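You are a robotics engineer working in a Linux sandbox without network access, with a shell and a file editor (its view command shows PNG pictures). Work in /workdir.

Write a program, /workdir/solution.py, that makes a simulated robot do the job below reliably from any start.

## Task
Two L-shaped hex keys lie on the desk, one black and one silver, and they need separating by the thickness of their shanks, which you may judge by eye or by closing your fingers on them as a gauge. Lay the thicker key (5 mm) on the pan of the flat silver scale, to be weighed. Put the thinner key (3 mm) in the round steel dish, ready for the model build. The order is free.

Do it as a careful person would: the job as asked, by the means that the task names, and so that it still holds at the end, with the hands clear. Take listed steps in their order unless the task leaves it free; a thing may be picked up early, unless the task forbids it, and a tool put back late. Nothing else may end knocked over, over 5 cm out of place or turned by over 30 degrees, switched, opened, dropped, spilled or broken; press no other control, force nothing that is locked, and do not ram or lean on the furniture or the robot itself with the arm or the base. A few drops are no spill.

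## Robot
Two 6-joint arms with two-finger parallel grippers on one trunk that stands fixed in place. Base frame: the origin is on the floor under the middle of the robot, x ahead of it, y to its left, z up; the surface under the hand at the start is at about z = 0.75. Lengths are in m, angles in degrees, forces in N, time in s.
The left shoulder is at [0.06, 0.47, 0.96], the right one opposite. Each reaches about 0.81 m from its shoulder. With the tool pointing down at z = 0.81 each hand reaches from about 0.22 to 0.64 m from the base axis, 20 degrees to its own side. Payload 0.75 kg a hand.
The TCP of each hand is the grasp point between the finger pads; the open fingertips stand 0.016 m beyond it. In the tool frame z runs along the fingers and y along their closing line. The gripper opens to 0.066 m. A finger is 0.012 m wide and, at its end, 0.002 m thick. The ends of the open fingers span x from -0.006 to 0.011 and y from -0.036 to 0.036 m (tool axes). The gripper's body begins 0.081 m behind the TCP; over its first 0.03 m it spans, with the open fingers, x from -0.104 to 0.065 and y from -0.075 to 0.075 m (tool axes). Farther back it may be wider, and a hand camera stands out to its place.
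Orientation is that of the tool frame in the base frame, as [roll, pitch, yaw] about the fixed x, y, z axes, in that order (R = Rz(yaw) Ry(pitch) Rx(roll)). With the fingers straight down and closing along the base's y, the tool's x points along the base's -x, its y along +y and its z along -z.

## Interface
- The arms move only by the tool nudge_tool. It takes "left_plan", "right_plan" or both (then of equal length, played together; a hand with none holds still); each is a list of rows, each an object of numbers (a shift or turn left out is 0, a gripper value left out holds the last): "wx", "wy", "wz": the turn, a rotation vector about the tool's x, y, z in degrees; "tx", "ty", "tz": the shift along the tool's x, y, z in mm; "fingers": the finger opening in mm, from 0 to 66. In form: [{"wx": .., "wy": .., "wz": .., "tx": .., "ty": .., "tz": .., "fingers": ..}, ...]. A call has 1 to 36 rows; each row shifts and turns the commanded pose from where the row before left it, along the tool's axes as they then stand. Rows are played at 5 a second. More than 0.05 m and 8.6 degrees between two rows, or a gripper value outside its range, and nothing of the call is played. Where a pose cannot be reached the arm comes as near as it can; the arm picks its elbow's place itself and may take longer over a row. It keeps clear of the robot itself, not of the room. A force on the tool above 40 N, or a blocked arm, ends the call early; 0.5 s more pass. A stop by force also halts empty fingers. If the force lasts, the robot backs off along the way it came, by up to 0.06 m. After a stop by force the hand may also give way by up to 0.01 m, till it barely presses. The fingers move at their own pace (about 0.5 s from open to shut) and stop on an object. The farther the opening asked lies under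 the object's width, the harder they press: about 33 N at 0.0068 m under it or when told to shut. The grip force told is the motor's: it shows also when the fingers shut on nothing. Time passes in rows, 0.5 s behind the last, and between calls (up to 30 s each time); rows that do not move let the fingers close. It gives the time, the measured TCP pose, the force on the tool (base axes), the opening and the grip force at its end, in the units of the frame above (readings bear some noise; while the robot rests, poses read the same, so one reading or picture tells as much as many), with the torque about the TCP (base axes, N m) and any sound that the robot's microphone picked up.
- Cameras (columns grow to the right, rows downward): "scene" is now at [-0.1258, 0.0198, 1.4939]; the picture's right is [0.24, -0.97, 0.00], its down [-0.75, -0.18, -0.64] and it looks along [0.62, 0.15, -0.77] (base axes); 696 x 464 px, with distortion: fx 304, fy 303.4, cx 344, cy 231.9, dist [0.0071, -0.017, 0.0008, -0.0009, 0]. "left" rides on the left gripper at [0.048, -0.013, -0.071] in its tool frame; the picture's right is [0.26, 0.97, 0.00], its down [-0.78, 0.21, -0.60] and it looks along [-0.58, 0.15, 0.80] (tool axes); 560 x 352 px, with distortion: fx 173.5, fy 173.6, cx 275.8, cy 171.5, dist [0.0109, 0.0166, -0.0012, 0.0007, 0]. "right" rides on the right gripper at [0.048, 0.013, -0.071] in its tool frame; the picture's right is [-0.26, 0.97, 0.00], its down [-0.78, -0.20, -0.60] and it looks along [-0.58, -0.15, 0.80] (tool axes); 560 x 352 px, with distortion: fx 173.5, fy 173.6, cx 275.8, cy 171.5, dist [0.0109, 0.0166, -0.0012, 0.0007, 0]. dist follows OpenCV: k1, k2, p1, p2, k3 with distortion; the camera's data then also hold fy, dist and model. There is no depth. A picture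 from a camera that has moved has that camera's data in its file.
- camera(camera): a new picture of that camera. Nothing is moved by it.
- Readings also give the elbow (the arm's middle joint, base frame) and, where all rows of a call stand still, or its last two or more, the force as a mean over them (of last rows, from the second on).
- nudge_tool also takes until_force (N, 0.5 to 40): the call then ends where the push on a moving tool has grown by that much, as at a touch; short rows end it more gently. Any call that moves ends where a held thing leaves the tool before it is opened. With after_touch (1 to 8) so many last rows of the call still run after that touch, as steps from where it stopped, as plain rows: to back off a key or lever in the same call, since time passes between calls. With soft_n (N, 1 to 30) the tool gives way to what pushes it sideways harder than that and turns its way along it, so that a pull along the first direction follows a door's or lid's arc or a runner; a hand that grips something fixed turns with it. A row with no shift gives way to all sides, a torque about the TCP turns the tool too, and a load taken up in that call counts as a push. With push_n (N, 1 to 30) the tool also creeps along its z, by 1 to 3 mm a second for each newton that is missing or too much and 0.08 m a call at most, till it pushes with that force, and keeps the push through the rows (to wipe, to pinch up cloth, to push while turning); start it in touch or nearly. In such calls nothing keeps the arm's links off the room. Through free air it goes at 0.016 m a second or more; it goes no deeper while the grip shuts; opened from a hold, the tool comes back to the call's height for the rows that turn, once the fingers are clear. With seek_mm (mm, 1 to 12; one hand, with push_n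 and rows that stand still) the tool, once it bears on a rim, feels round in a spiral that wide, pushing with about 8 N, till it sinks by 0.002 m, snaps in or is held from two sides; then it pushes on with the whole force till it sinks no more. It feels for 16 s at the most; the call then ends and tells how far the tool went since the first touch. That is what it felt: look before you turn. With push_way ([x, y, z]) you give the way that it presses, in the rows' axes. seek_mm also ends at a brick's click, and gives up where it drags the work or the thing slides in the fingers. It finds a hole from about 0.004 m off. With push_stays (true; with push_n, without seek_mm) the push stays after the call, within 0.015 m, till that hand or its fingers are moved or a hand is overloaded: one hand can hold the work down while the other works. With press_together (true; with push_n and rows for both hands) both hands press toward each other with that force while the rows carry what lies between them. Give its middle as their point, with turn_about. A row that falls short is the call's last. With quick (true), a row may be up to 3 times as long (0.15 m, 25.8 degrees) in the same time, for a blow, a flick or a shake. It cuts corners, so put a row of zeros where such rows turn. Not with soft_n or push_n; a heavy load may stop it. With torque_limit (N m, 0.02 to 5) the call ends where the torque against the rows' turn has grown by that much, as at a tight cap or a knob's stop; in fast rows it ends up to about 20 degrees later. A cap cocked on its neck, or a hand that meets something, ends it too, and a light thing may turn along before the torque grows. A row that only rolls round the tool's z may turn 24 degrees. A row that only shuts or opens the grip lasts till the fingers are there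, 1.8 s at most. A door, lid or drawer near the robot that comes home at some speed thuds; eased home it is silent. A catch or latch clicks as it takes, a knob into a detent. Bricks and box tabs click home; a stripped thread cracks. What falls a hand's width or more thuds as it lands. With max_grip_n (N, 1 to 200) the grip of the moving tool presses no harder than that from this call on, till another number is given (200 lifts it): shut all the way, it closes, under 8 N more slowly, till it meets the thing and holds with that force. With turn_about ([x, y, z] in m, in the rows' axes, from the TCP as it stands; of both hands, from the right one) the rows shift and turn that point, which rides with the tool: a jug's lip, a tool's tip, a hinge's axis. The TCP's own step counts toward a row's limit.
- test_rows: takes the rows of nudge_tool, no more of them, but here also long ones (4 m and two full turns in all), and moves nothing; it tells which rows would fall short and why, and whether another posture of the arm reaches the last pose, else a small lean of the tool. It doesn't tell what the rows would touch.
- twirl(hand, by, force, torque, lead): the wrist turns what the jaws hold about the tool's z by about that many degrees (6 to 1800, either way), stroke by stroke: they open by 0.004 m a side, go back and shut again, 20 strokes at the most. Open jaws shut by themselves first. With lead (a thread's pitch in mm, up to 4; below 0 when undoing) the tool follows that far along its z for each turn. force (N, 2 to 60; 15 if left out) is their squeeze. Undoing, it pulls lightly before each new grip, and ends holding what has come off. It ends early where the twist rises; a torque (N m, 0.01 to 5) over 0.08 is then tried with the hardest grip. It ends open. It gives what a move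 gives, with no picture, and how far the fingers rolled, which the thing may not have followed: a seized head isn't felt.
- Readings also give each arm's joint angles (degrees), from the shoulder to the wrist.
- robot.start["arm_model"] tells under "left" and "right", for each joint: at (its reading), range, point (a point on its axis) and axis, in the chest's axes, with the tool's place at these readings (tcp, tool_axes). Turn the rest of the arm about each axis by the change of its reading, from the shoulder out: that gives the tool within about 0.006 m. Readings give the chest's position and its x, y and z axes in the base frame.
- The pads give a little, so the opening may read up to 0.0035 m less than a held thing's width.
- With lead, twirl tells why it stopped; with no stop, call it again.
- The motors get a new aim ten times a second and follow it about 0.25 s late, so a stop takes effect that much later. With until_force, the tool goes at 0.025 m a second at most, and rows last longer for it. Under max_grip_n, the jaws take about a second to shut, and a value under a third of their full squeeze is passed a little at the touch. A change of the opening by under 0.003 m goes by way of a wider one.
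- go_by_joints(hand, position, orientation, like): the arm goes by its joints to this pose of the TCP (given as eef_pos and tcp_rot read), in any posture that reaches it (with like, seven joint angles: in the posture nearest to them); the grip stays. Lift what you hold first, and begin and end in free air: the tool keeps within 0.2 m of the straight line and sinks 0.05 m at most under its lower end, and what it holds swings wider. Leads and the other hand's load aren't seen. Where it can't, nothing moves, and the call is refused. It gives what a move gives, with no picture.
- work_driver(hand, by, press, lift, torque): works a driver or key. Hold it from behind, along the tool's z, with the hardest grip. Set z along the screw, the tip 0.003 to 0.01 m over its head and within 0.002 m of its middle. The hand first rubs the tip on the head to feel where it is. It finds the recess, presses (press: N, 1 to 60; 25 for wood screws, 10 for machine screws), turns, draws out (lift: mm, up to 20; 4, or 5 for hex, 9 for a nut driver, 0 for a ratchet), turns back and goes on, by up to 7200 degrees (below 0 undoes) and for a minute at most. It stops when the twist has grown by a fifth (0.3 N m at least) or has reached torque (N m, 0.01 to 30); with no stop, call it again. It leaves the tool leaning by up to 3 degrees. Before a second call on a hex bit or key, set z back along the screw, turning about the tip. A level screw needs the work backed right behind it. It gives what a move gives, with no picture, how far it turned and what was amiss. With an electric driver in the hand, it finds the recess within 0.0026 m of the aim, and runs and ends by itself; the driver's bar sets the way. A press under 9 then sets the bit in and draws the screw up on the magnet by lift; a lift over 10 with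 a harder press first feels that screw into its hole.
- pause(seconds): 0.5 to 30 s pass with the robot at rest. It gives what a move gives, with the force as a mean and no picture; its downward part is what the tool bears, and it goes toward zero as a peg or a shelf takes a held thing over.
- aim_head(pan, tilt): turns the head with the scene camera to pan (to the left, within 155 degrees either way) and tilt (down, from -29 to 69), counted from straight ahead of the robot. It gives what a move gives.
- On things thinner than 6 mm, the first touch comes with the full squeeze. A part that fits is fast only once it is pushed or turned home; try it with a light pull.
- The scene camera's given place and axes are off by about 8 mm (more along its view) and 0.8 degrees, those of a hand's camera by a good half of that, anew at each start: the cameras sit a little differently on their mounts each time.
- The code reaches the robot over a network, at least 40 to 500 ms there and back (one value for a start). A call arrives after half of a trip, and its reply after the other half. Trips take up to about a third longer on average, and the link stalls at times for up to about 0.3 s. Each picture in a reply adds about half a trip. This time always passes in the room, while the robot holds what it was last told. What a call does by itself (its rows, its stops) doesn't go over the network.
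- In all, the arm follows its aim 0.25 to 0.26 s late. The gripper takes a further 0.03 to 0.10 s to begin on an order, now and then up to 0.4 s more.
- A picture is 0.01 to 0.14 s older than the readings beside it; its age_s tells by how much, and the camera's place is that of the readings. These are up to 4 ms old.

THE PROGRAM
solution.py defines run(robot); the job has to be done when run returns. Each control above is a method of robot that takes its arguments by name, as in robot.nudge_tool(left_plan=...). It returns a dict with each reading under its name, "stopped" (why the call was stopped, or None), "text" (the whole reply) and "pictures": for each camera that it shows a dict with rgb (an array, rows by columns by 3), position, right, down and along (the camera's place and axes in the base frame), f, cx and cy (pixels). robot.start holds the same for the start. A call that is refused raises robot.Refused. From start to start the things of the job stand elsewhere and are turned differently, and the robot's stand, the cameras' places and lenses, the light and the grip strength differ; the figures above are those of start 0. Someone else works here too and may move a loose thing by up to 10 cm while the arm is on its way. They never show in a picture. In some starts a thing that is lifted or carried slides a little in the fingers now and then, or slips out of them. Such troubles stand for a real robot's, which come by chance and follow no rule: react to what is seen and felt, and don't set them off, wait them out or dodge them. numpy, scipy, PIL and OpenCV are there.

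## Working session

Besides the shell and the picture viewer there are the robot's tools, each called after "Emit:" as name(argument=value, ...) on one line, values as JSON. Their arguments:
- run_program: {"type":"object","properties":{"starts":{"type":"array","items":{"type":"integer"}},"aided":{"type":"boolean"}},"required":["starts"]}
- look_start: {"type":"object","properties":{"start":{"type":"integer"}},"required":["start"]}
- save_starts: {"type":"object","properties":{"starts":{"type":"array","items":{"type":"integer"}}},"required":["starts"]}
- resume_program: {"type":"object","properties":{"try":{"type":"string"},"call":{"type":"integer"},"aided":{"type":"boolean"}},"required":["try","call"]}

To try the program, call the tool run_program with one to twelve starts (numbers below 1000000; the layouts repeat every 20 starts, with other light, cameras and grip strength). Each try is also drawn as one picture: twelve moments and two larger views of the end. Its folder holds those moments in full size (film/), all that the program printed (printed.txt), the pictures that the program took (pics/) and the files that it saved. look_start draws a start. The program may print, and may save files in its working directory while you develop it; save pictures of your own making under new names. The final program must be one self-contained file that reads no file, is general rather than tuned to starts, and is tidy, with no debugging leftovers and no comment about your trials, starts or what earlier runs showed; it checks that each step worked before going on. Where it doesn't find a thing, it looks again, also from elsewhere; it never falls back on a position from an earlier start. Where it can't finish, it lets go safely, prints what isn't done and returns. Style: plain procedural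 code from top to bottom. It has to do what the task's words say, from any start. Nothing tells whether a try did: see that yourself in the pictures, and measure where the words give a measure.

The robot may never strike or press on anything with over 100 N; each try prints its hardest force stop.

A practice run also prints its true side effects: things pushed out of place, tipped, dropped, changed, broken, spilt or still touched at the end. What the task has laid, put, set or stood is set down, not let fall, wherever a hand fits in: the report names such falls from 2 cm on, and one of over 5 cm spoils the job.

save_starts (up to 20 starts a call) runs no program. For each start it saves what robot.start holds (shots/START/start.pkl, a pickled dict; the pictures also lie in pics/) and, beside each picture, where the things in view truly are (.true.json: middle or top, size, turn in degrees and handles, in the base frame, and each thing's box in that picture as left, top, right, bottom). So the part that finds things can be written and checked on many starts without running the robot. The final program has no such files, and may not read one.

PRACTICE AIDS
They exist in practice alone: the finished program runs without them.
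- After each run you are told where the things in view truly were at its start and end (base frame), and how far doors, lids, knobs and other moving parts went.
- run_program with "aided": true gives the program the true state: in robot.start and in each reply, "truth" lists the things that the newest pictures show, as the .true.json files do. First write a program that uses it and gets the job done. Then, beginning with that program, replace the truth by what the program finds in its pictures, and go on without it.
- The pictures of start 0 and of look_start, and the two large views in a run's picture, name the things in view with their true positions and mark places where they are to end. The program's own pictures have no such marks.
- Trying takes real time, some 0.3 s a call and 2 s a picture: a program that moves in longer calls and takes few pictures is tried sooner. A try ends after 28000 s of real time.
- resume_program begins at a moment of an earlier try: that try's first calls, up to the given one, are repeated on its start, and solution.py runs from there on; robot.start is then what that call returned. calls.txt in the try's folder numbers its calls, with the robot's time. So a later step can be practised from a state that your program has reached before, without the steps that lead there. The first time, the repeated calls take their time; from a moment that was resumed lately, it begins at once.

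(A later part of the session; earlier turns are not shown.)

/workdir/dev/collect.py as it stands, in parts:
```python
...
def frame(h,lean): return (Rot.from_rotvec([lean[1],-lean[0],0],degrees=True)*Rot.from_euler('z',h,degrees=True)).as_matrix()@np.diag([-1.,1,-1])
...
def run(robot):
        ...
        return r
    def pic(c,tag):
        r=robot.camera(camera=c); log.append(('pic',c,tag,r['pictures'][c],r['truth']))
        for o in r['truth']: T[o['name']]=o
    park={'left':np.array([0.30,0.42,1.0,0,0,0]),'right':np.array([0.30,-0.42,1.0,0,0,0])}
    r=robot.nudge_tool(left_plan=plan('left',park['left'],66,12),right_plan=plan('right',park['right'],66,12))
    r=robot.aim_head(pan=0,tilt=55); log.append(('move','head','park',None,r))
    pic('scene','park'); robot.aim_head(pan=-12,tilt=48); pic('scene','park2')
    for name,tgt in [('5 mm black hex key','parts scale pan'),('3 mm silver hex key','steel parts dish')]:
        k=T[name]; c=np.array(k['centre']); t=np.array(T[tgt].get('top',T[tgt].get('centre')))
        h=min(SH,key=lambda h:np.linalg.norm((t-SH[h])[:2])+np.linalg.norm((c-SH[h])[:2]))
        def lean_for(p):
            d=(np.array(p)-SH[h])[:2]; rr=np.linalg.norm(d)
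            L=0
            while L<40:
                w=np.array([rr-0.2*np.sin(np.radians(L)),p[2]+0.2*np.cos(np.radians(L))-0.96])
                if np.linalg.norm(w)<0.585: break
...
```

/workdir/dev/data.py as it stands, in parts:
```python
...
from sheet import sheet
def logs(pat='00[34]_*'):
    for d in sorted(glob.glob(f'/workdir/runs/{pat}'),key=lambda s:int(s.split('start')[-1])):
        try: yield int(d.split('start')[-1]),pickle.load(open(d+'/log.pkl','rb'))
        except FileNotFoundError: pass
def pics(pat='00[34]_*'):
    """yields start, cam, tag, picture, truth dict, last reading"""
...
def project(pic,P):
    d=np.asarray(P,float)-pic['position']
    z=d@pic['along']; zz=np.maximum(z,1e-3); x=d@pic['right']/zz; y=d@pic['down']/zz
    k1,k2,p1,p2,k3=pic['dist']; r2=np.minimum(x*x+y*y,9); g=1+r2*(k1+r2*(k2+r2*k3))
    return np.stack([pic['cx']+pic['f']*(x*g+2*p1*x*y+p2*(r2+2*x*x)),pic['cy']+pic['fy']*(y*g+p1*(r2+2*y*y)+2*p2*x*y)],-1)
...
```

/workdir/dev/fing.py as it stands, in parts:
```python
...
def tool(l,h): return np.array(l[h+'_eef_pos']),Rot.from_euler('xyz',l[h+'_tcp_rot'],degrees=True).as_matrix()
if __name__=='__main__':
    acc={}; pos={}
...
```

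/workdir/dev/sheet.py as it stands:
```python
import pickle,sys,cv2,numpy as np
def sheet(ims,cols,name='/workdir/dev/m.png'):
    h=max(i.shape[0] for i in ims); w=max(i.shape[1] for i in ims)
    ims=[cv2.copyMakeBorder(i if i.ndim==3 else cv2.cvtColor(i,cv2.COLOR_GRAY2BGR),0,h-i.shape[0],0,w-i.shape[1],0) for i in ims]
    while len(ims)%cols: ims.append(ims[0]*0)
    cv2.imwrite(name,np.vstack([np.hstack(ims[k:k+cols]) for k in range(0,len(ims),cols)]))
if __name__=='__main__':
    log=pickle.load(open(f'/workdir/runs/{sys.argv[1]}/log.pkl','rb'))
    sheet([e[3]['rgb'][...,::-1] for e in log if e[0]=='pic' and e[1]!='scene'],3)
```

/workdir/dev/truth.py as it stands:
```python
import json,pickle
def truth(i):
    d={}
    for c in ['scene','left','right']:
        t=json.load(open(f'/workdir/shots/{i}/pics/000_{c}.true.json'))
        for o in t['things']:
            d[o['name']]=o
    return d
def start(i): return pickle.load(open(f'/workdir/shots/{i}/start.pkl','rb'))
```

View /workdir/dev/m.png

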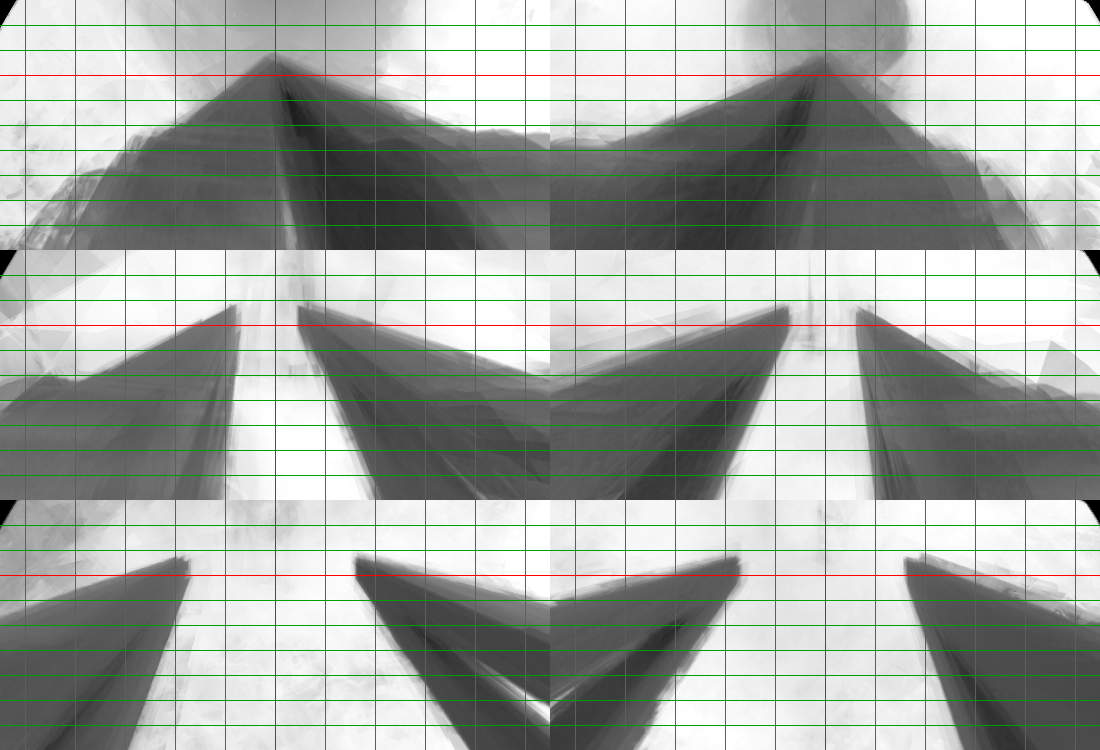

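```bash
cd /workdir/dev; cat > fing2.py <<'E'
from fing import *
from scipy.optimize import minimize
from scipy.ndimage import map_coordinates
D={}
for s,c,tag,p,T,l in pics():
    if c=='scene': continue
    t,R=tool(l,c); w=l[c+'_gripper_width']*1000
    if w<10: continue
    q=dict(p); q['position']=R.T@(p['position']-t)*1000
    for k in ['right','down','along']: q[k]=R.T@p[k]
    L=cv2.GaussianBlur(np.sqrt(p['rgb'].astype(np.float32).mean(2)),(0,0),0.8)
    D.setdefault((s,c),[]).append((q,w,L,tag))
def pts(m,w):
    ax,bx,fx,fy,ix,iy,y0,y1=m
    P=[];N=[]
    for sg in (-1,1):
        for t in np.linspace(2,18,8):
            P.append([ax+fx*t,sg*(w/2+y1+fy*t),16-t]); N.append([1,sg*.3,0])
            P.append([bx+ix*t,sg*(w/2+y0+iy*t),16-t]); N.append([-.3,-sg,0])
        for x in np.linspace(bx+1,ax-1,5):
            P.append([x,sg*(w/2+y0),16]); N.append([0,-sg,0])
    return np.array(P),np.array(N)
def score(m,sh,items):
    tot=0
    for q,w,L,tag in items:
        P,N=pts(m,w); P=P-sh
        a=project(q,P+N*.7); b=project(q,P-N*.7)
        tot+=np.mean(np.tanh((map_coordinates(L,a.T[::-1],order=1)-map_coordinates(L,b.T[::-1],order=1))/6))
    return tot/len(items)
m=np.array([8,-3,.1,.6,-.3,0.05,0,1]); S={k:np.zeros(3) for k in D}
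for it in range(4):
    for k in D:
        if it<2:
            g=np.stack(np.meshgrid(*[np.arange(-8,8.1,2)]*2,[-6,0,6]),-1).reshape(-1,3)
            S[k]=g[np.argmax([score(m,x,D[k][:1]) for x in g])]
        S[k]=minimize(lambda x:-score(m,x,D[k]),S[k],method='Nelder-Mead',options=dict(initial_simplex=S[k]+np.vstack([np.zeros(3),np.eye(3)]),xatol=.05,fatol=1e-3)).x
    m=minimize(lambda x:-sum(score(x,S[k],D[k][1:3]) for k in D),m,method='Nelder-Mead',options=dict(initial_simplex=m+np.vstack([np.zeros(8),np.diag([1,1,.1,.1,.1,.1,.5,.5])]),maxfev=300)).x
    print(m.round(2),np.mean([score(m,S[k],D[k]) for k in D]),np.mean(list(S.values()),0),np.std(list(S.values()),0))
for k in D: print(k,S[k].round(1),round(score(m,S[k],D[k]),2),end='; ')
pickle.dump((m,S),open('fing.pkl','wb'))
E
time python3 fing2.py
```

```text
[ 7.33 -2.25  0.19  0.47 -0.41  0.13 -0.28  1.85] 0.562165 [-1.50551986  0.58074117  0.87926685] [3.39711486 3.12975752 3.36629388]
[ 7.32 -2.12  0.2   0.45 -0.42  0.13 -0.27  2.39] 0.56522644 [-1.28872041  0.59189765  0.98461716] [3.36296335 3.13327932 3.50463094]
[ 7.31 -1.97  0.22  0.41 -0.41  0.13 -0.25  2.84] 0.56603587 [-1.11230524  0.59046019  0.95069587] [3.37041726 3.13933682 3.50185238]
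[ 7.4  -1.84  0.22  0.4  -0.41  0.13 -0.24  3.01] 0.56652033 [-0.94319207  0.59230432  0.91577157] [3.37860768 3.14025836 3.50681406]
(0, 'left') [-8.4  2.8  2. ] 0.62; (0, 'right') [-5.6  1.6  0.3] 0.58; (1, 'left') [-1.4  4.2  3.5] 0.44; (1, 'right') [-3.5 -3.7  5.6] 0.58; (2, 'left') [-1.8 -6.9  0.9] 0.73; (2, 'right') [2.5 0.6 1.9] 0.53; (3, 'left') [-0.4  4.2  6. ] 0.63; (3, 'right') [ 2.8 -1.8 -0.4] 0.66; (4, 'left') [-2.1  0.7  1.3] 0.63; (5, 'left') [-3.3  4.2  7.4] 0.56; (5, 'right') [-3.5 -3.8  3.3] 0.53; (6, 'left') [-0.5  4.1 -0.5] 0.58; (6, 'right') [-0.8  1.7  3.1] 0.56; (7, 'left') [ 2.6  1.1 -1.9] 0.55; (7, 'right') [-6.2  3.1 -2.5] 0.65; (8, 'left') [-2.8  2.5  3.1] 0.51; (8, 'right') [-2.9 -1.4  6.6] 0.46; (9, 'left') [ 8.1 -6.4 -5.9] 0.6; (9, 'right') [ 1.2  1.1 -1. ] 0.48; (10, 'right') [1.1 2.9 1.6] 0.49; (13, 'left') [ 2.5  3.1 -5.7] 0.57; (13, 'right') [-0.5  4.4 -2.8] 0.63; (16, 'left') [ 0.8 -2.2 -1.1] 0.48; (16, 'right') [ 1.9 -0.2 -2.4] 0.67; (18, 'left') [ 0.1 -0.3 -2.9] 0.52; (18, 'right') [-4.2 -0.2  4.4] 0.51; 
real	0m13.783s
user	0m13.843s
sys	0m0.112s
```

```bash
cd /workdir/dev; cat > see.py <<'E'
"""Sort two hex keys by the thickness of their shanks: thick one on the scale, thin one in the dish."""
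import itertools

import cv2
import numpy as np
from scipy.spatial.transform import Rotation

# The things (m).
DESK = 0.75
THICKNESS = {"thick": 0.005, "thin": 0.003}
LENGTH = {"thick": 0.0925, "thin": 0.0635}      # shank, from its free end to the bend
LEG = 0.35                                      # short leg, as a share of the shank
SCALE_TOP = DESK + 0.018
SCALE_HALF = (0.11, 0.085)
PAN_OFFSET = 0.018                              # from the scale's middle, away from its display
DISH_RIM = DESK + 0.021
DISH_FLOOR = DESK + 0.004
DISH_RADIUS = 0.051

# The robot (m).
TIP = 0.016                                     # from the TCP to the fingertips


# ---------------------------------------------------------------- geometry

def wrap(angle):
    return (angle + 180.0) % 360.0 - 180.0


def unit(angle):
    return np.array([np.cos(np.radians(angle)), np.sin(np.radians(angle))])


def distance(a, b):
    return float(np.hypot(a[0] - b[0], a[1] - b[1]))


def tool_pose(reading, hand):
    axes = Rotation.from_euler("xyz", reading[hand + "_tcp_rot"], degrees=True).as_matrix()
    return np.array(reading[hand + "_eef_pos"]), axes


# ---------------------------------------------------------------- pictures

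def project(view, points):
    """Pixels (column, row) of points in the base frame."""
    ray = points - view["position"]
    depth = np.maximum(ray @ view["along"], 1e-3)
    x, y = ray @ view["right"] / depth, ray @ view["down"] / depth
    k1, k2, p1, p2, k3 = view["dist"]
    r2 = np.minimum(x * x + y * y, 5.0)
    gain = 1 + r2 * (k1 + r2 * (k2 + r2 * k3))
    column = view["cx"] + view["f"] * (x * gain + 2 * p1 * x * y + p2 * (r2 + 2 * x * x))
    row = view["cy"] + view["fy"] * (y * gain + p1 * (r2 + 2 * y * y) + 2 * p2 * x * y)
    return np.clip(np.stack([column, row], -1), -5000, 5000).astype(np.float32)


def sample(image, pixels):
    """Values of an image at a table of (column, row); zero outside it."""
    parts = [cv2.remap(image, pixels[i:i + 30000].astype(np.float32), None, cv2.INTER_LINEAR)
             for i in range(0, len(pixels), 30000)]
    return np.concatenate(parts)


def brightness(view):
    return np.log(view["rgb"].astype(np.float32).mean(2) + 25)


def finger_edges(opening, backs):
    """Front and inner edge of each finger at these distances behind its tip (tool frame)."""
    backs = np.asarray(backs)[:, None]
    for side in (-1, 1):
        front = [0.0073, side * (opening / 2 + 0.0024), TIP] + backs * [0.2, side * 0.45, -1]
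        inner = [-0.002, side * opening / 2, TIP] + backs * [-0.42, side * 0.13, -1]
        yield side, front, inner


def mount_error(view, tcp, axes, opening):
    """How far a hand camera sits from its given place (tool frame), from the open fingers' outline."""
    points, outward = [], []
    for side, front, inner in finger_edges(opening, np.linspace(0, 0.018, 10)):
        end = [[x, side * opening / 2, TIP] for x in np.linspace(-0.001, 0.006, 5)]
        points += [*front[1:], *inner[1:], *end]
        outward += [[1, 0.3 * side, 0]] * 9 + [[-0.3, -side, 0]] * 9 + [[0, -side, 0]] * 5
    points, outward = np.array(points), np.array(outward) * 0.0007
    light = cv2.GaussianBlur(brightness(view), (0, 0), 0.8)
    best = np.zeros(3)
    for step, count in ((0.0012, 10), (0.0003, 5)):
        shifts = best + step * np.array(list(itertools.product(range(-count, count + 1), repeat=3)))
        outside, inside = (sample(light, project(view, tcp + (points + way - shifts[:, None]) @ axes.T))
                           for way in (outward, -outward))
        contrast = np.tanh((outside - inside) / 0.8).mean(1)
        best = shifts[np.argmax(contrast - 100 * (shifts ** 2).sum(1))]
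    return best, contrast.max()


def past_fingers(view, tcp, axes, opening):
    """Mask of the pixels that the fingers leave free."""
    free = np.ones(view["rgb"].shape[:2], np.uint8)
    for side, front, inner in finger_edges(opening, [0, 0.025, 0.05]):
        flank = [[0.014, side * (opening / 2 + y), z] for y, z in ((0.026, -0.025), (0.042, -0.04))]
        root = [[x, side * (opening / 2 + y), -0.065] for x, y in ((0.02, 0.045), (-0.04, 0.01))]
        outline = project(view, tcp + np.vstack([front[:2], flank, root, inner[::-1]]) @ axes.T)
        cv2.fillPoly(free, [outline.astype(np.int32)], 0)
    return cv2.erode(free, np.ones((5, 5), np.uint8))


E
cat > t_mask.py <<'E'
from data import *
from see import *
m,S=pickle.load(open('fing.pkl','rb'))
ims=[];M={}
for s,c,tag,p,T,l in pics():
    if c=='scene': continue
    t,R=tool_pose(l,c); w=l[c+'_gripper_width']
    if w>0.06:
        e,q=mount_error(p,t,R,w); M.setdefault((s,c),[]).append((e,q))
    if s in (5,9):
        p=dict(p,position=p['position']+R@M[s,c][0][0]); f=past_fingers(p,t,R,w)
        im=p['rgb'][...,::-1].copy(); im[f==0,2]+=60; ims.append(cv2.resize(im,None,fx=.66,fy=.66,interpolation=cv2.INTER_AREA))
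sheet(ims[:16],4)
E=np.array([e*1000-S[k] for k in M for e,q in M[k]]); print(E.mean(0),E.std(0),abs(E).max(0),np.sort([q for k in M for e,q in M[k]])[:5])
E
time python3 t_mask.py
```

```text
[ 0.08210477  0.09926378 -0.67217381] [0.60976255 0.56009312 0.94972226] [3.20372362 3.24702809 4.70810029] [0.40246293 0.43198302 0.47791588 0.51982486 0.54265547]
real	0m5.750s
user	0m4.372s
sys	0m1.598s
```

View /workdir/dev/m.png

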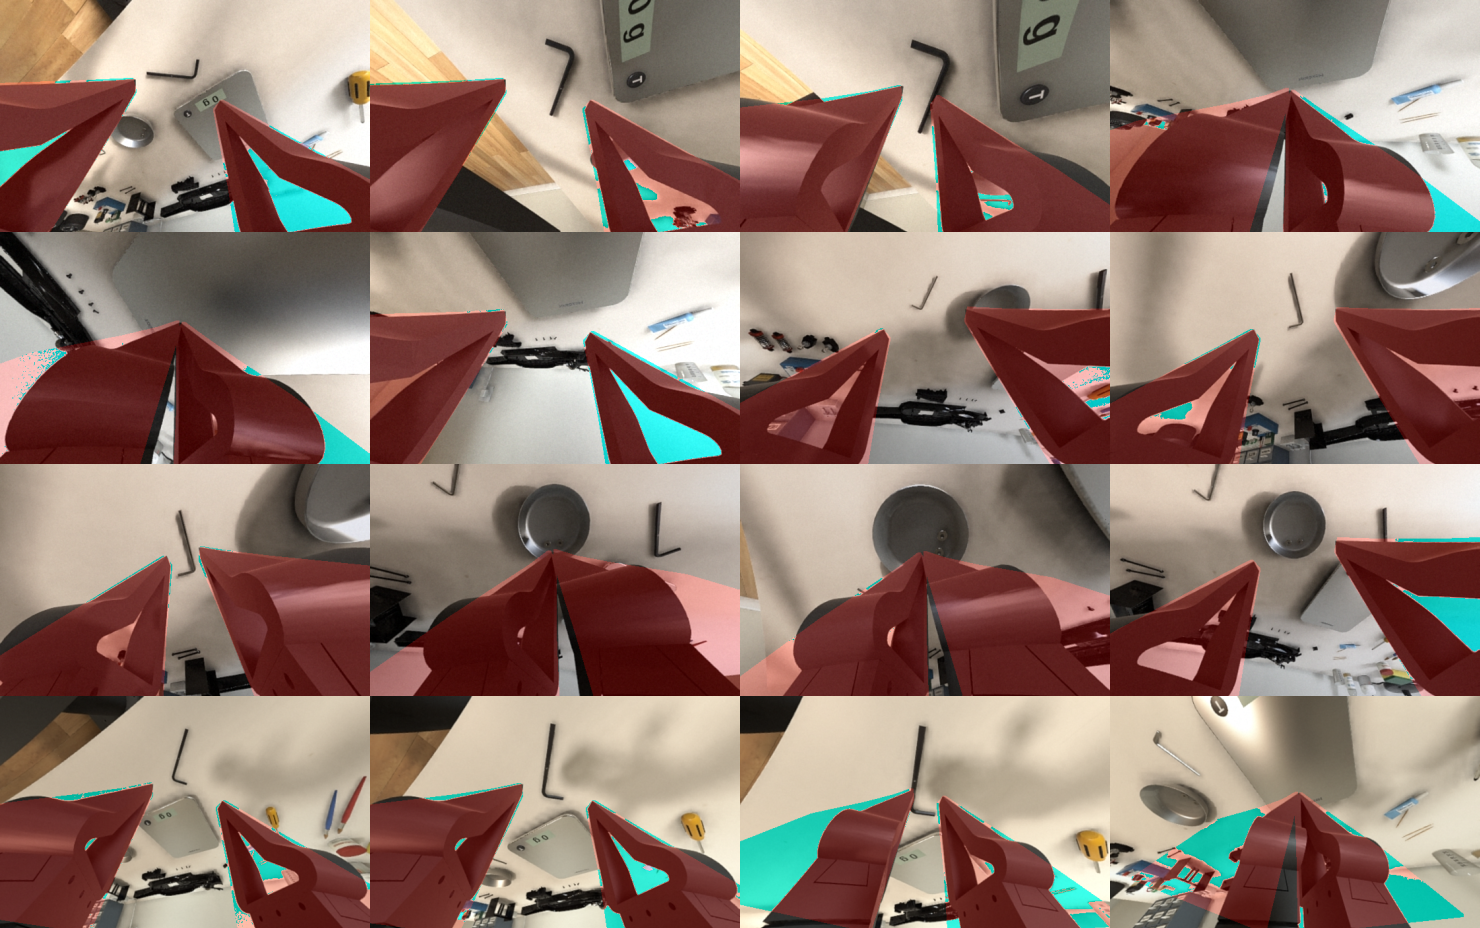

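```bash
cd /workdir/dev; cp see.py part1.py; cat > part2.py <<'E'
def top_view(view, centre, half, step, height):
    """The picture as seen from above on a level plane: columns run along x, rows along y."""
    xs, ys = (np.arange(c - h, c + h, step) for c, h in zip(centre, half))
    x, y = np.meshgrid(xs, ys)
    pixels = project(view, np.stack([x, y, np.full_like(x, height)], -1))
    light = cv2.remap(brightness(view), pixels, None, cv2.INTER_CUBIC, borderMode=cv2.BORDER_REPLICATE)
    seen = cv2.remap(view["free"], pixels, None, cv2.INTER_NEAREST)
    return light, cv2.erode(seen, np.ones((3, 3), np.uint8)).astype(np.float32), np.array([xs[0], ys[0]])


def slopes(light, spread):
    """Steepness at each pixel, and its direction as cosine and sine of twice the angle."""
    gx, gy = (cv2.Scharr(light, cv2.CV_32F, *d) / 32 for d in ((1, 0), (0, 1)))
    c, s, total = (cv2.GaussianBlur(a, (0, 0), spread) for a in (gx * gx - gy * gy, 2 * gx * gy, gx * gx + gy * gy))
    return np.hypot(gx, gy), c / (total + 1e-9), s / (total + 1e-9)


def line_field(light, seen, step):
    """Marks thin lines, darker or brighter than the ground on both sides."""
    light = cv2.GaussianBlur(light, (0, 0), 0.0008 / step)
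    disc = cv2.getStructuringElement(cv2.MORPH_ELLIPSE, (int(0.006 / step) * 2 + 1,) * 2)
    ground = cv2.morphologyEx(light, cv2.MORPH_CLOSE, disc)
    seen = seen * (ground > np.percentile(light[seen > 0], 75) - 1.1)
    bright = light - cv2.medianBlur((light * 40).astype(np.uint8), int(0.008 / step) * 2 + 1) / np.float32(40)
    bright = np.minimum(bright, cv2.morphologyEx(light, cv2.MORPH_TOPHAT, disc))
    depth = np.maximum(np.maximum(ground - light, bright) - 0.015, 0)
    strength = depth / (0.05 + 0.3 * cv2.dilate(depth, disc) + 0.7 * depth) * seen
    strength = cv2.GaussianBlur(strength, (0, 0), 0.0007 / step)
    _, c, s = slopes(light, 0.002 / step)
    return np.dstack([strength * c, strength * s, strength, seen])


def edge_field(light, seen, step):
    """Marks sharp edges."""
    steep, c, s = slopes(cv2.GaussianBlur(light, (0, 0), 0.6), 1.0)
    steep = steep * seen
    strength = steep / (6.0 * step + cv2.dilate(steep, np.ones((3, 3), np.uint8)))
    strength = cv2.GaussianBlur(strength * steep / (steep + 6.0 * step), (0, 0), 0.8)
    return np.dstack([strength * c, strength * s, strength, seen])


# A shape is a table of points: x, y, direction across its outline there, weight.
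# Points of negative weight lie where the ground has to be plain.

def key_shape(kind, side):
    """From the middle of the shank: x toward the bend, the short leg toward y * side."""
    shank = [(x, 0, 90, 0.6 / 14) for x in np.linspace(-0.47, 0.41, 14)]
    leg = [(0.5, y, 0, 0.4 / 5) for y in np.linspace(0.11, LEG - 0.03, 5)]
    ends = [(x, y, 0, -0.07) for x, y in ((-0.59, 0), (-0.67, 0), (0.64, 0), (0.72, 0), (0.5, -0.14),
                                          (0.5, -0.22), (0.5, LEG + 0.09), (0.5, LEG + 0.17))]
    flanks = [(x, y, 0, -0.05) for x in (-0.4, -0.2, 0, 0.2) for y in (-0.16, 0.16)]
    return np.array(shank + leg + ends + flanks) * [LENGTH[kind], LENGTH[kind] * side, 1, 1]


def dish_shape():
    rim = [(*DISH_RADIUS * unit(a), a, 1 / 40) for a in range(0, 360, 9)]
    around = [(*1.22 * DISH_RADIUS * unit(a), 0, -0.4 / 20) for a in range(0, 360, 18)]
    return np.array(rim + around)


def scale_shape():
    """From the middle of the scale: x away from its display."""
    a, b = SCALE_HALF
    ends = [(s * a, y, 0, 0.2 / 9) for s in (-1, 1) for y in np.linspace(0.015 - b, b - 0.015, 9)]
    sides = [(x, s * b, 90, 0.22 / 11) for s in (-1, 1) for x in np.linspace(0.015 - a, a - 0.015, 11)]
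    corners = [(p * (a - 0.005), q * (b - 0.005), 45 * p * q, 0.02) for p in (-1, 1) for q in (-1, 1)]
    button = [(*(np.array([-0.086, -0.055]) + 0.009 * unit(t)), t, 0.01) for t in range(0, 360, 45)]
    pan = [(x, y, 0, -0.03) for x in (-0.04, 0, 0.04, 0.08) for y in (-0.055, 0, 0.055)]
    return np.array(ends + sides + corners + button + pan)


def rate(field, corner, step, shape, poses, least_seen):
    """How well the shape fits at each pose (x, y, yaw, size)."""
    x, y, across, weight = shape.T.astype(np.float32)
    px, py, yaw, size = poses.T.astype(np.float32)[:, :, None]
    c, s = size * np.cos(np.radians(yaw)), size * np.sin(np.radians(yaw))
    found = sample(field, (np.stack([px + c * x - s * y, py + s * x + c * y], -1) - corner.astype(np.float32)) / step)
    on, twice = weight > 0, np.radians(2 * (yaw + across))
    fit = (found[..., 0] * np.cos(twice) + found[..., 1] * np.sin(twice))[:, on] @ weight[on]
    clutter = found[:, ~on, 2] @ weight[~on]
    seen = found[:, on, 3] @ weight[on]
    return (fit + clutter) / np.maximum(0.25 + 0.75 * seen, least_seen)


def match(field, corner, step, shape, anchors, least_seen, bias):
    """Best fits of a shape, as (score, pose): tried with an anchor point on each marked pixel, then refined."""
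    def score(poses):
        return rate(field, corner, step, shape, poses, least_seen) + bias(poses)

    marked = np.hypot(field[..., 0], field[..., 1])
    rows, columns = np.nonzero((marked > 0.2) & (marked > 0.85 * cv2.dilate(marked, np.ones((3, 3), np.uint8))))
    if len(rows) == 0:
        return []
    stride = 1 + len(rows) // 6000
    rows, columns = rows[::stride], columns[::stride]
    smooth = cv2.GaussianBlur(field, (0, 0), 0.004 / step)[rows, columns]
    across = np.degrees(np.arctan2(smooth[:, 1], smooth[:, 0])) / 2
    poses = []
    for (x, y, direction, _), turn in itertools.product(shape[anchors], (-3, 0, 3, 177, 180, 183)):
        yaw = across - direction + turn
        place = corner + step * np.c_[columns, rows] - x * unit(yaw).T - y * unit(yaw + 90).T
        poses.append(np.c_[place, yaw, np.ones(len(yaw))])
    poses = np.vstack(poses)
    scores = score(poses)
    moves = np.array(list(itertools.product((0, -1, 1), repeat=4))) * [step, step, 1.5, 0.025]
    fits = []
    for _ in range(8):
        pose = poses[np.argmax(scores)]
        scores[(np.hypot(*(poses[:, :2] - pose[:2]).T) < 0.008) & (abs(wrap(poses[:, 2] - pose[2])) < 20)] = -9
        for reach in (2, 1, 1, 1, 0.5, 0.5, 0.25, 0.25):
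            tries = pose + reach * moves
            tries[:, 3] = np.clip(tries[:, 3], 0.88, 1.12)
            pose = tries[np.argmax(score(tries))]
        fits.append((float(score(pose[None])[0]), pose))
    return fits


def find(view, kinds, centre, half, height, expected=None):
    """Things of these kinds on a level plane within `half` of `centre`, the surest first.

    With `expected`, a thing that is partly hidden will do, and one near that pose is preferred."""
    def bias(poses):
        cost = 5 * (poses[:, 3] - 1) ** 2
        if expected is not None:
            cost += 0.1 * np.tanh(np.hypot(*(poses[:, :2] - expected["at"]).T) / 0.04)
            if expected["kind"] != "dish":
                cost += 0.1 * np.tanh(abs(wrap(poses[:, 2] - expected["yaw"])) / 40)
        return 0.05 * (expected is not None) - cost

    keys = kinds[0] in THICKNESS
    step = (0.001 if keys else 0.0015) * (1.5 if view["far"] else 1)
    margin = 0.12 if kinds[0] == "scale" else 0.06
    light, seen, corner = top_view(view, centre, np.add(half, margin) * np.ones(2), step, height)
    if seen.sum() < 500:
        return []
    field = (line_field if keys else edge_field)(light, seen, step)
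    least_seen = 0.85 if expected is None else 0.6
    things = []
    for kind in kinds:
        if keys:
            shapes = [(key_shape(kind, side), side, [3, 10]) for side in (1, -1)]
        else:
            shapes = [(dish_shape(), 1, [0]) if kind == "dish" else (scale_shape(), 1, [4, 13, 22, 26, 33, 37])]
        for shape, side, anchors in shapes:
            for score, pose in match(field, corner, step, shape, anchors, least_seen, bias):
                if np.all(abs(pose[:2] - centre) < half):
                    things.append({"kind": kind, "score": score, "at": pose[:2], "yaw": wrap(pose[2]),
                                   "size": pose[3], "side": side, "height": height})
    apart = []
    for thing in sorted(things, key=lambda t: -t["score"]):
        if all(distance(thing["at"], other["at"]) > 0.035 for other in apart):
            apart.append(thing)
    return apart


E
cat > t_find.py <<'E'
import sys,time
exec(open('part1.py').read()+open('part2.py').read())
from data import pics,sheet,pickle
from truth import *
def true_thing(T,kind):
    if kind in THICKNESS:
        k=T['5 mm black hex key' if kind=='thick' else '3 mm silver hex key']; yaw=k['yaw']+(0 if kind=='thick' else 180); side=1 if kind=='thick' else -1
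        return dict(kind=kind,at=np.array(k['centre'][:2])-unit(yaw+90)*side*(0.0155 if kind=='thick' else .01),yaw=wrap(yaw),side=side)
    if kind=='dish': return dict(kind=kind,at=np.array(T['steel parts dish']['centre'][:2]),yaw=0)
    k=T['parts scale']; return dict(kind=kind,at=np.array(k['centre'][:2]),yaw=k['yaw']+90)
def views(pat='00[34]_*'):
    M={}
    for s,c,tag,p,T,l in pics(pat):
        p=dict(p,far=c=='scene')
        if c=='scene': p['free']=np.ones(p['rgb'].shape[:2],np.uint8)
        else:
            t,R=tool_pose(l,c); w=l[c+'_gripper_width']
            if (s,c) not in M: M[s,c]=mount_error(p,t,R,w)[0]
            p['position']=p['position']+R@M[s,c]; p['free']=past_fingers(p,t,R,w)
        yield s,c,tag,p,T,l
H=dict(thick=.7525,thin=.7515,dish=DISH_RIM,scale=SCALE_TOP)
def report(F,T,kind):
    t=true_thing(T,kind); ok=[f for f in F if distance(f['at'],t['at'])<0.035 and f['kind']==kind]
    others=[true_thing(T,k)['at'] for k in (THICKNESS if kind in THICKNESS else [kind])]
    bad=[f['score'] for f in F if f['kind']==kind and all(distance(f['at'],o)>0.035 for o in others)]
    if not ok: return f'{kind} MISS /{max(bad+[0]):.2f}'
    f=ok[0]; e=(f['at']-t['at'])*1000
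    return f"{kind} {f['score']:.2f}/{max(bad+[0]):.2f} ({e[0]:.0f},{e[1]:.0f},{0 if kind=='dish' else wrap(f['yaw']-t['yaw']):.0f},{f['size']:.2f})"
if __name__=='__main__':
    if sys.argv[1]=='scene':
        for s,c,tag,p,T,l in views():
            if c!='scene': continue
            t0=time.time(); C,Hf=np.array([.44,0]),np.array([.26,.55])
            F=find(p,('thick','thin'),C,Hf,.752); t1=time.time()
            out=[report(F,T,k) for k in THICKNESS]+[report(find(p,(k,),C,Hf,H[k]),T,k) for k in ('dish','scale')]
            print(s,' | '.join(out),f'{t1-t0:.1f} {time.time()-t1:.1f}')
    else:
        last=None
        for s,c,tag,p,T,l in views():
            if c=='scene': continue
            kind={'5':'thick','3':'thin','p':'scale','s':'dish'}[tag[0]]
            if (kind in THICKNESS)!=(sys.argv[1]=='keys'): continue
            t=true_thing(T,kind); ex=dict(t,at=t['at']+[.012,-.01],yaw=t['yaw']+3)
            F=find(p,('thick','thin') if kind in THICKNESS else (kind,),ex['at'],0.13,H[kind],ex)
            if last!=(s,kind): print('\n',s,kind,end=': '); last=s,kind
            print(report(F,T,kind).split(' ',1)[1],end=' | ')
E
python3 t_find.py scene
```

```text
0 thick 0.81/0.00 (13,1,-0,0.99) | thin 0.43/0.44 (14,-1,0,0.95) | dish 0.33/0.00 (17,-4,0,1.04) | scale 0.35/0.00 (16,3,0,1.02) 0.5 0.7
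1 thick 0.74/0.48 (3,0,-1,0.97) | thin 0.68/0.43 (0,1,1,0.95) | dish 0.36/0.00 (-2,1,0,1.01) | scale 0.45/0.00 (-1,-2,-0,0.99) 0.4 0.5
2 thick 0.87/0.44 (0,5,2,0.96) | thin 0.67/0.45 (5,3,3,0.97) | dish 0.36/0.00 (5,5,0,1.03) | scale 0.44/0.00 (4,5,1,1.01) 0.4 0.7
2 thick 0.85/0.50 (-2,2,1,0.97) | thin 0.71/0.45 (4,2,3,0.97) | dish 0.33/0.00 (3,3,0,1.02) | scale 0.42/0.00 (2,4,1,1.00) 0.3 0.6
3 thick 0.87/0.56 (-18,-5,-1,0.97) | thin 0.71/0.46 (-18,-4,2,0.96) | dish 0.33/0.00 (-20,-3,0,1.00) | scale 0.41/0.00 (-23,-5,0,0.97) 0.4 0.6
3 thick 0.86/0.41 (-20,-2,-1,0.96) | thin 0.71/0.46 (-20,-1,1,0.95) | dish 0.34/0.00 (-24,-0,0,1.00) | scale 0.37/0.00 (-26,-2,0,0.98) 0.4 0.5
4 thick 0.84/0.44 (9,9,-1,0.99) | thin 0.66/0.48 (9,8,1,0.96) | dish 0.33/0.00 (11,8,0,1.01) | scale 0.45/0.00 (11,9,0,1.00) 0.4 0.6
4 thick 0.86/0.44 (9,7,-0,0.97) | thin 0.66/0.42 (10,6,1,0.97) | dish 0.34/0.00 (12,6,0,1.01) | scale 0.43/0.00 (11,8,0,1.00) 0.3 0.5
5 thick 0.84/0.00 (-2,5,-0,0.98) | thin 0.71/0.41 (-4,2,2,0.97) | dish 0.37/0.00 (-3,3,0,1.01) | scale 0.41/0.00 (-3,4,0,1.00) 0.5 0.8
6 thick 0.82/0.43 (5,-3,-1,0.97) | thin 0.69/0.43 (4,-4,0,0.96) | dish 0.39/0.00 (4,-4,0,1.02) | scale 0.42/0.00 (6,-5,-0,0.99) 0.3 0.5
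6 thick 0.86/0.42 (5,-4,-0,0.97) | thin 0.68/0.49 (4,-4,1,0.97) | dish 0.40/0.00 (4,-5,0,1.01) | scale 0.44/0.00 (5,-5,0,0.99) 0.5 0.6
7 thick 0.86/0.00 (7,10,1,0.98) | thin 0.60/0.46 (6,10,2,0.97) | dish 0.34/0.00 (5,9,0,1.02) | scale 0.36/0.00 (10,12,-0,1.01) 0.4 0.7
7 thick 0.86/0.00 (9,10,0,0.96) | thin 0.62/0.47 (9,9,1,0.97) | dish 0.36/0.00 (9,9,0,1.03) | scale 0.35/0.00 (13,12,-0,1.00) 0.4 0.7
8 thick 0.84/0.46 (-9,1,0,0.97) | thin 0.58/0.43 (-7,-0,3,0.96) | dish 0.31/0.00 (-8,1,0,1.02) | scale 0.33/0.00 (-8,2,0,1.00) 0.4 0.5
8 thick 0.84/0.41 (-10,3,0,0.97) | thin 0.39/0.43 (-7,2,1,0.97) | dish 0.34/0.00 (-9,2,0,1.01) | scale 0.31/0.00 (-9,4,-0,0.99) 0.4 0.8
9 thick 0.82/0.43 (-1,5,-1,0.97) | thin 0.63/0.41 (-2,5,1,0.97) | dish 0.42/0.00 (-3,5,0,1.01) | scale 0.47/0.00 (-2,4,0,0.98) 0.5 0.7
9 thick 0.86/0.00 (-1,5,-0,0.96) | thin 0.65/0.46 (-1,5,1,0.97) | dish 0.41/0.00 (-3,5,0,1.02) | scale 0.44/0.00 (-3,4,0,0.98) 0.4 0.7
10 thick 0.82/0.00 (-12,7,-1,0.98) | thin 0.67/0.45 (-13,7,1,0.95) | dish 0.35/0.00 (-14,9,0,0.99) | scale 0.38/0.00 (-15,6,-0,0.98) 0.4 0.7
13 thick 0.87/0.44 (6,11,-1,0.97) | thin 0.61/0.44 (1,8,1,0.96) | dish 0.37/0.00 (2,6,0,1.02) | scale 0.43/0.00 (7,9,-1,1.01) 0.4 0.5
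13 thick 0.85/0.43 (8,13,0,0.98) | thin 0.57/0.44 (4,8,2,0.97) | dish 0.37/0.00 (5,7,0,1.03) | scale 0.45/0.00 (10,11,-0,1.01) 0.4 0.7
16 thick 0.85/0.00 (-8,0,-0,0.97) | thin 0.68/0.55 (-10,2,2,0.95) | dish 0.36/0.00 (-11,2,0,1.00) | scale 0.45/0.00 (-13,-1,-0,0.98) 0.4 0.5
16 thick 0.82/0.42 (-8,2,-0,0.97) | thin 0.60/0.42 (-11,3,1,0.96) | dish 0.30/0.00 (-12,4,0,1.00) | scale 0.42/0.00 (-13,0,0,0.98) 0.4 0.8
18 thick 0.86/0.48 (-12,9,-1,0.99) | thin 0.62/0.45 (-10,2,2,0.99) | dish 0.36/0.00 (-8,-1,0,1.02) | scale 0.43/0.00 (-11,5,0,1.01) 0.4 0.5
18 thick 0.88/0.44 (-14,12,-1,0.98) | thin 0.70/0.48 (-13,7,2,0.98) | dish 0.41/0.00 (-13,6,0,1.03) | scale 0.36/0.00 (-13,9,-0,1.01) 0.4 0.7
```

```bash
cd /workdir/dev; time python3 t_find.py keys; python3 t_find.py places
```

```text
 0 thick: 0.84/0.00 (6,3,2,0.97) | 0.87/0.00 (2,0,2,0.99) | 0.81/0.44 (3,1,2,0.99) | 
 0 thin: 0.70/0.50 (-2,-5,-1,0.95) | 0.66/0.25 (-1,-6,-1,0.94) | 0.64/0.30 (-1,-5,0,0.97) | 
 1 thick: 0.74/0.00 (-2,7,3,0.96) | 0.73/0.00 (-1,7,5,0.95) | 0.66/0.00 (0,7,5,0.94) | 
 1 thin: 0.75/0.00 (6,-5,7,0.95) | 0.76/0.00 (4,-2,7,0.95) | 0.59/0.24 (2,-2,4,0.93) | 
 2 thick: 0.91/0.00 (7,-3,-2,0.96) | 0.91/0.44 (3,-5,-2,0.96) | 0.88/0.48 (1,-6,-3,0.96) | 
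 2 thin: 0.80/0.00 (9,-6,4,0.95) | 0.74/0.00 (5,-4,4,0.94) | 0.69/0.21 (3,-2,5,0.95) | 
 3 thick: 0.89/0.00 (2,5,2,0.96) | 0.89/0.00 (2,3,2,0.96) | 0.84/0.40 (3,1,1,0.99) | 
 3 thin: 0.75/0.25 (-2,4,-5,0.96) | 0.76/0.24 (-0,0,-7,0.96) | 0.76/0.37 (1,-2,-6,0.96) | 
 4 thick: 0.90/0.00 (6,-10,-7,0.97) | 0.89/0.40 (3,-10,-8,0.97) | 0.81/0.00 (1,-11,-9,0.97) | 
 4 thin: 0.77/0.00 (0,-13,-5,0.96) | 0.65/0.00 (-3,-14,-4,0.97) | 0.55/0.28 (-4,-13,-4,0.94) | 
 5 thick: 0.82/0.00 (2,-21,-1,0.97) | 0.83/0.00 (-2,-16,-2,0.96) | 0.81/0.33 (-3,-15,-2,0.98) | 
 5 thin: 0.79/0.00 (1,0,1,0.96) | 0.80/0.00 (0,-2,2,0.95) | 0.79/0.38 (0,-3,2,0.94) | 
 6 thick: 0.88/0.00 (2,2,1,0.95) | 0.85/0.00 (2,1,1,0.95) | 0.77/0.36 (2,1,1,0.95) | 
 6 thin: 0.78/0.00 (2,-7,3,0.95) | 0.75/0.00 (1,-5,3,0.94) | 0.66/0.00 (0,-4,3,0.94) | 
 7 thick: 0.86/0.00 (14,10,-0,0.96) | 0.88/0.00 (8,5,-1,0.96) | 0.82/0.00 (4,2,-1,0.95) | 
 7 thin: 0.77/0.00 (-0,-11,3,0.95) | 0.74/0.00 (2,-8,3,0.94) | 0.73/0.32 (2,-7,3,0.93) | 
 8 thick: 0.91/0.00 (5,-10,-2,0.96) | 0.88/0.56 (-0,-10,-3,0.96) | 0.85/0.00 (-2,-10,-3,0.97) | 
 8 thin: 0.74/0.22 (3,3,2,0.96) | 0.71/0.00 (1,4,2,0.96) | 0.71/0.00 (0,4,2,0.96) | 
 9 thick: 0.88/0.00 (-1,6,5,0.96) | 0.86/0.40 (-0,4,5,0.97) | 0.80/0.52 (1,2,4,0.96) | 
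 9 thin: 0.78/0.24 (7,-3,-0,0.96) | 0.77/0.34 (3,0,-0,0.96) | 0.69/0.42 (1,1,-3,0.96) | 
 10 thick: 0.78/0.25 (-18,1,-6,0.97) | 0.81/0.00 (-9,-2,-8,0.97) | MISS /0.00 | 
 10 thin: 0.69/0.31 (-20,9,-7,0.96) | 0.62/0.44 (-10,-1,-7,0.98) | 0.55/0.00 (-6,-3,-9,0.98) | 
 13 thick: 0.86/0.35 (4,7,-2,0.95) | 0.86/0.00 (4,5,-2,0.95) | MISS /0.23 | 
 13 thin: 0.75/0.21 (4,-1,-3,0.96) | 0.76/0.21 (3,0,-2,0.96) | 0.69/0.00 (2,1,-3,0.97) | 
 16 thick: 0.81/0.00 (9,10,-6,0.95) | 0.79/0.00 (5,7,-6,0.94) | 0.71/0.00 (3,6,-6,0.95) | 
 16 thin: 0.80/0.00 (4,-11,2,0.96) | 0.79/0.00 (2,-6,2,0.95) | 0.69/0.25 (1,-4,2,0.94) | 
 18 thick: 0.89/0.00 (-2,-0,2,0.96) | 0.90/0.57 (-1,1,2,0.96) | 0.83/0.00 (-1,1,2,0.97) | 
 18 thin: 0.74/0.00 (1,-1,3,0.96) | 0.72/0.28 (1,-1,3,0.98) | 0.67/0.23 (1,-1,5,0.96) | 
 0 scale: 0.19/0.00 (8,1,3,1.01) | MISS /0.00 | 0.22/0.00 (7,1,3,1.01) | 
 0 dish: 0.43/0.00 (-1,-6,0,1.05) | 0.46/0.00 (-1,-4,0,1.01) | 0.43/0.00 (-2,-4,0,1.00) | 
 1 scale: 0.20/0.00 (7,-5,5,1.06) | 0.14/0.00 (2,2,5,1.01) | 0.23/0.00 (4,-1,2,1.03) | 
 1 dish: 0.49/0.00 (3,-5,0,1.01) | 0.48/0.00 (-0,-3,0,1.01) | 0.51/0.00 (3,-6,0,1.00) | 
 2 scale: 0.22/0.16 (4,-1,-2,0.99) | 0.18/0.10 (4,-6,-1,0.97) | 0.34/0.00 (5,-1,-1,0.99) | 
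 2 dish: 0.53/0.00 (6,-5,0,0.99) | 0.52/0.00 (5,-1,0,0.99) | 0.54/0.00 (7,-6,0,0.99) | 
 3 scale: 0.21/0.00 (-5,-2,3,1.02) | 0.17/0.00 (2,-1,2,1.00) | 0.30/0.00 (4,-3,2,1.05) | 
 3 dish: 0.42/0.00 (-2,3,0,1.01) | 0.45/0.00 (0,-2,0,1.02) | 0.43/0.00 (-2,3,0,1.01) | 
 4 scale: 0.18/0.11 (6,-5,-5,0.97) | 0.18/0.14 (7,-12,-5,1.02) | 0.30/0.00 (17,-6,-5,0.97) | 
 4 dish: 0.48/0.00 (1,-11,0,1.03) | 0.42/0.00 (-3,-10,0,1.02) | 0.46/0.00 (2,-10,0,1.03) | 
 5 scale: 0.22/0.00 (12,-18,1,1.05) | MISS /0.00 | 0.20/0.00 (15,-16,1,1.02) | 
 5 dish: 0.48/0.00 (0,-1,0,1.00) | 0.51/0.00 (-1,-1,0,0.99) | 0.51/0.00 (1,-0,0,1.01) | 
 6 scale: 0.26/0.00 (1,0,2,0.97) | MISS /0.00 | 0.32/0.00 (-3,4,2,1.01) | 
 6 dish: 0.49/0.00 (2,-6,0,0.99) | 0.47/0.00 (1,-6,0,0.99) | 0.49/0.00 (1,-6,0,0.99) | 
 7 scale: 0.26/0.00 (5,2,0,0.99) | MISS /0.00 | 0.26/0.00 (3,0,0,1.01) | 
 7 dish: 0.43/0.00 (-2,-7,0,1.00) | 0.47/0.00 (0,-6,0,1.00) | 0.46/0.00 (-3,-8,0,1.00) | 
 8 scale: 0.18/0.00 (16,-8,6,1.03) | 0.13/0.00 (14,-6,-3,0.99) | 0.24/0.00 (13,-6,1,1.05) | 
 8 dish: 0.41/0.00 (4,2,0,1.05) | 0.45/0.00 (-1,3,0,1.02) | 0.45/0.00 (2,4,0,1.00) | 
 9 scale: 0.28/0.00 (-3,3,6,0.99) | 0.21/0.10 (-3,1,5,0.99) | 0.34/0.00 (-2,4,5,0.98) | 
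 9 dish: 0.50/0.00 (5,-3,0,1.01) | 0.52/0.00 (2,-0,0,1.01) | 0.54/0.00 (7,-5,0,1.00) | 
 10 scale: 0.24/0.15 (-5,12,-7,1.04) | 0.15/0.00 (8,-17,-8,1.01) | 0.23/0.12 (-17,7,-9,1.06) | 
 10 dish: 0.42/0.00 (-7,13,0,1.01) | 0.44/0.00 (-3,4,0,0.99) | 0.44/0.00 (-10,20,0,1.00) | 
 13 scale: 0.24/0.18 (0,1,-1,1.02) | 0.25/0.00 (7,3,-2,0.99) | 0.32/0.00 (1,-1,0,1.05) | 
 13 dish: 0.48/0.00 (3,-0,0,1.01) | 0.49/0.00 (-0,-1,0,1.01) | 0.47/0.00 (3,0,0,1.01) | 
 16 scale: 0.30/0.00 (5,3,-3,1.02) | 0.12/0.08 (9,-6,4,0.96) | 0.35/0.00 (6,3,-2,1.03) | 
 16 dish: 0.47/0.00 (1,-7,0,1.00) | 0.51/0.00 (-1,-3,0,1.00) | 0.51/0.00 (1,-11,0,1.00) | 
 18 scale: 0.28/0.00 (-4,-3,3,0.98) | 0.14/0.00 (-2,-1,3,0.99) | 0.34/0.00 (-7,-1,3,1.01) | 
 18 dish: 0.42/0.00 (0,-1,0,1.00) | 0.42/0.00 (-1,-2,0,0.99) | 0.45/0.00 (0,-1,0,1.00) | 
real	0m22.425s
user	0m32.667s
sys	0m1.272s
```

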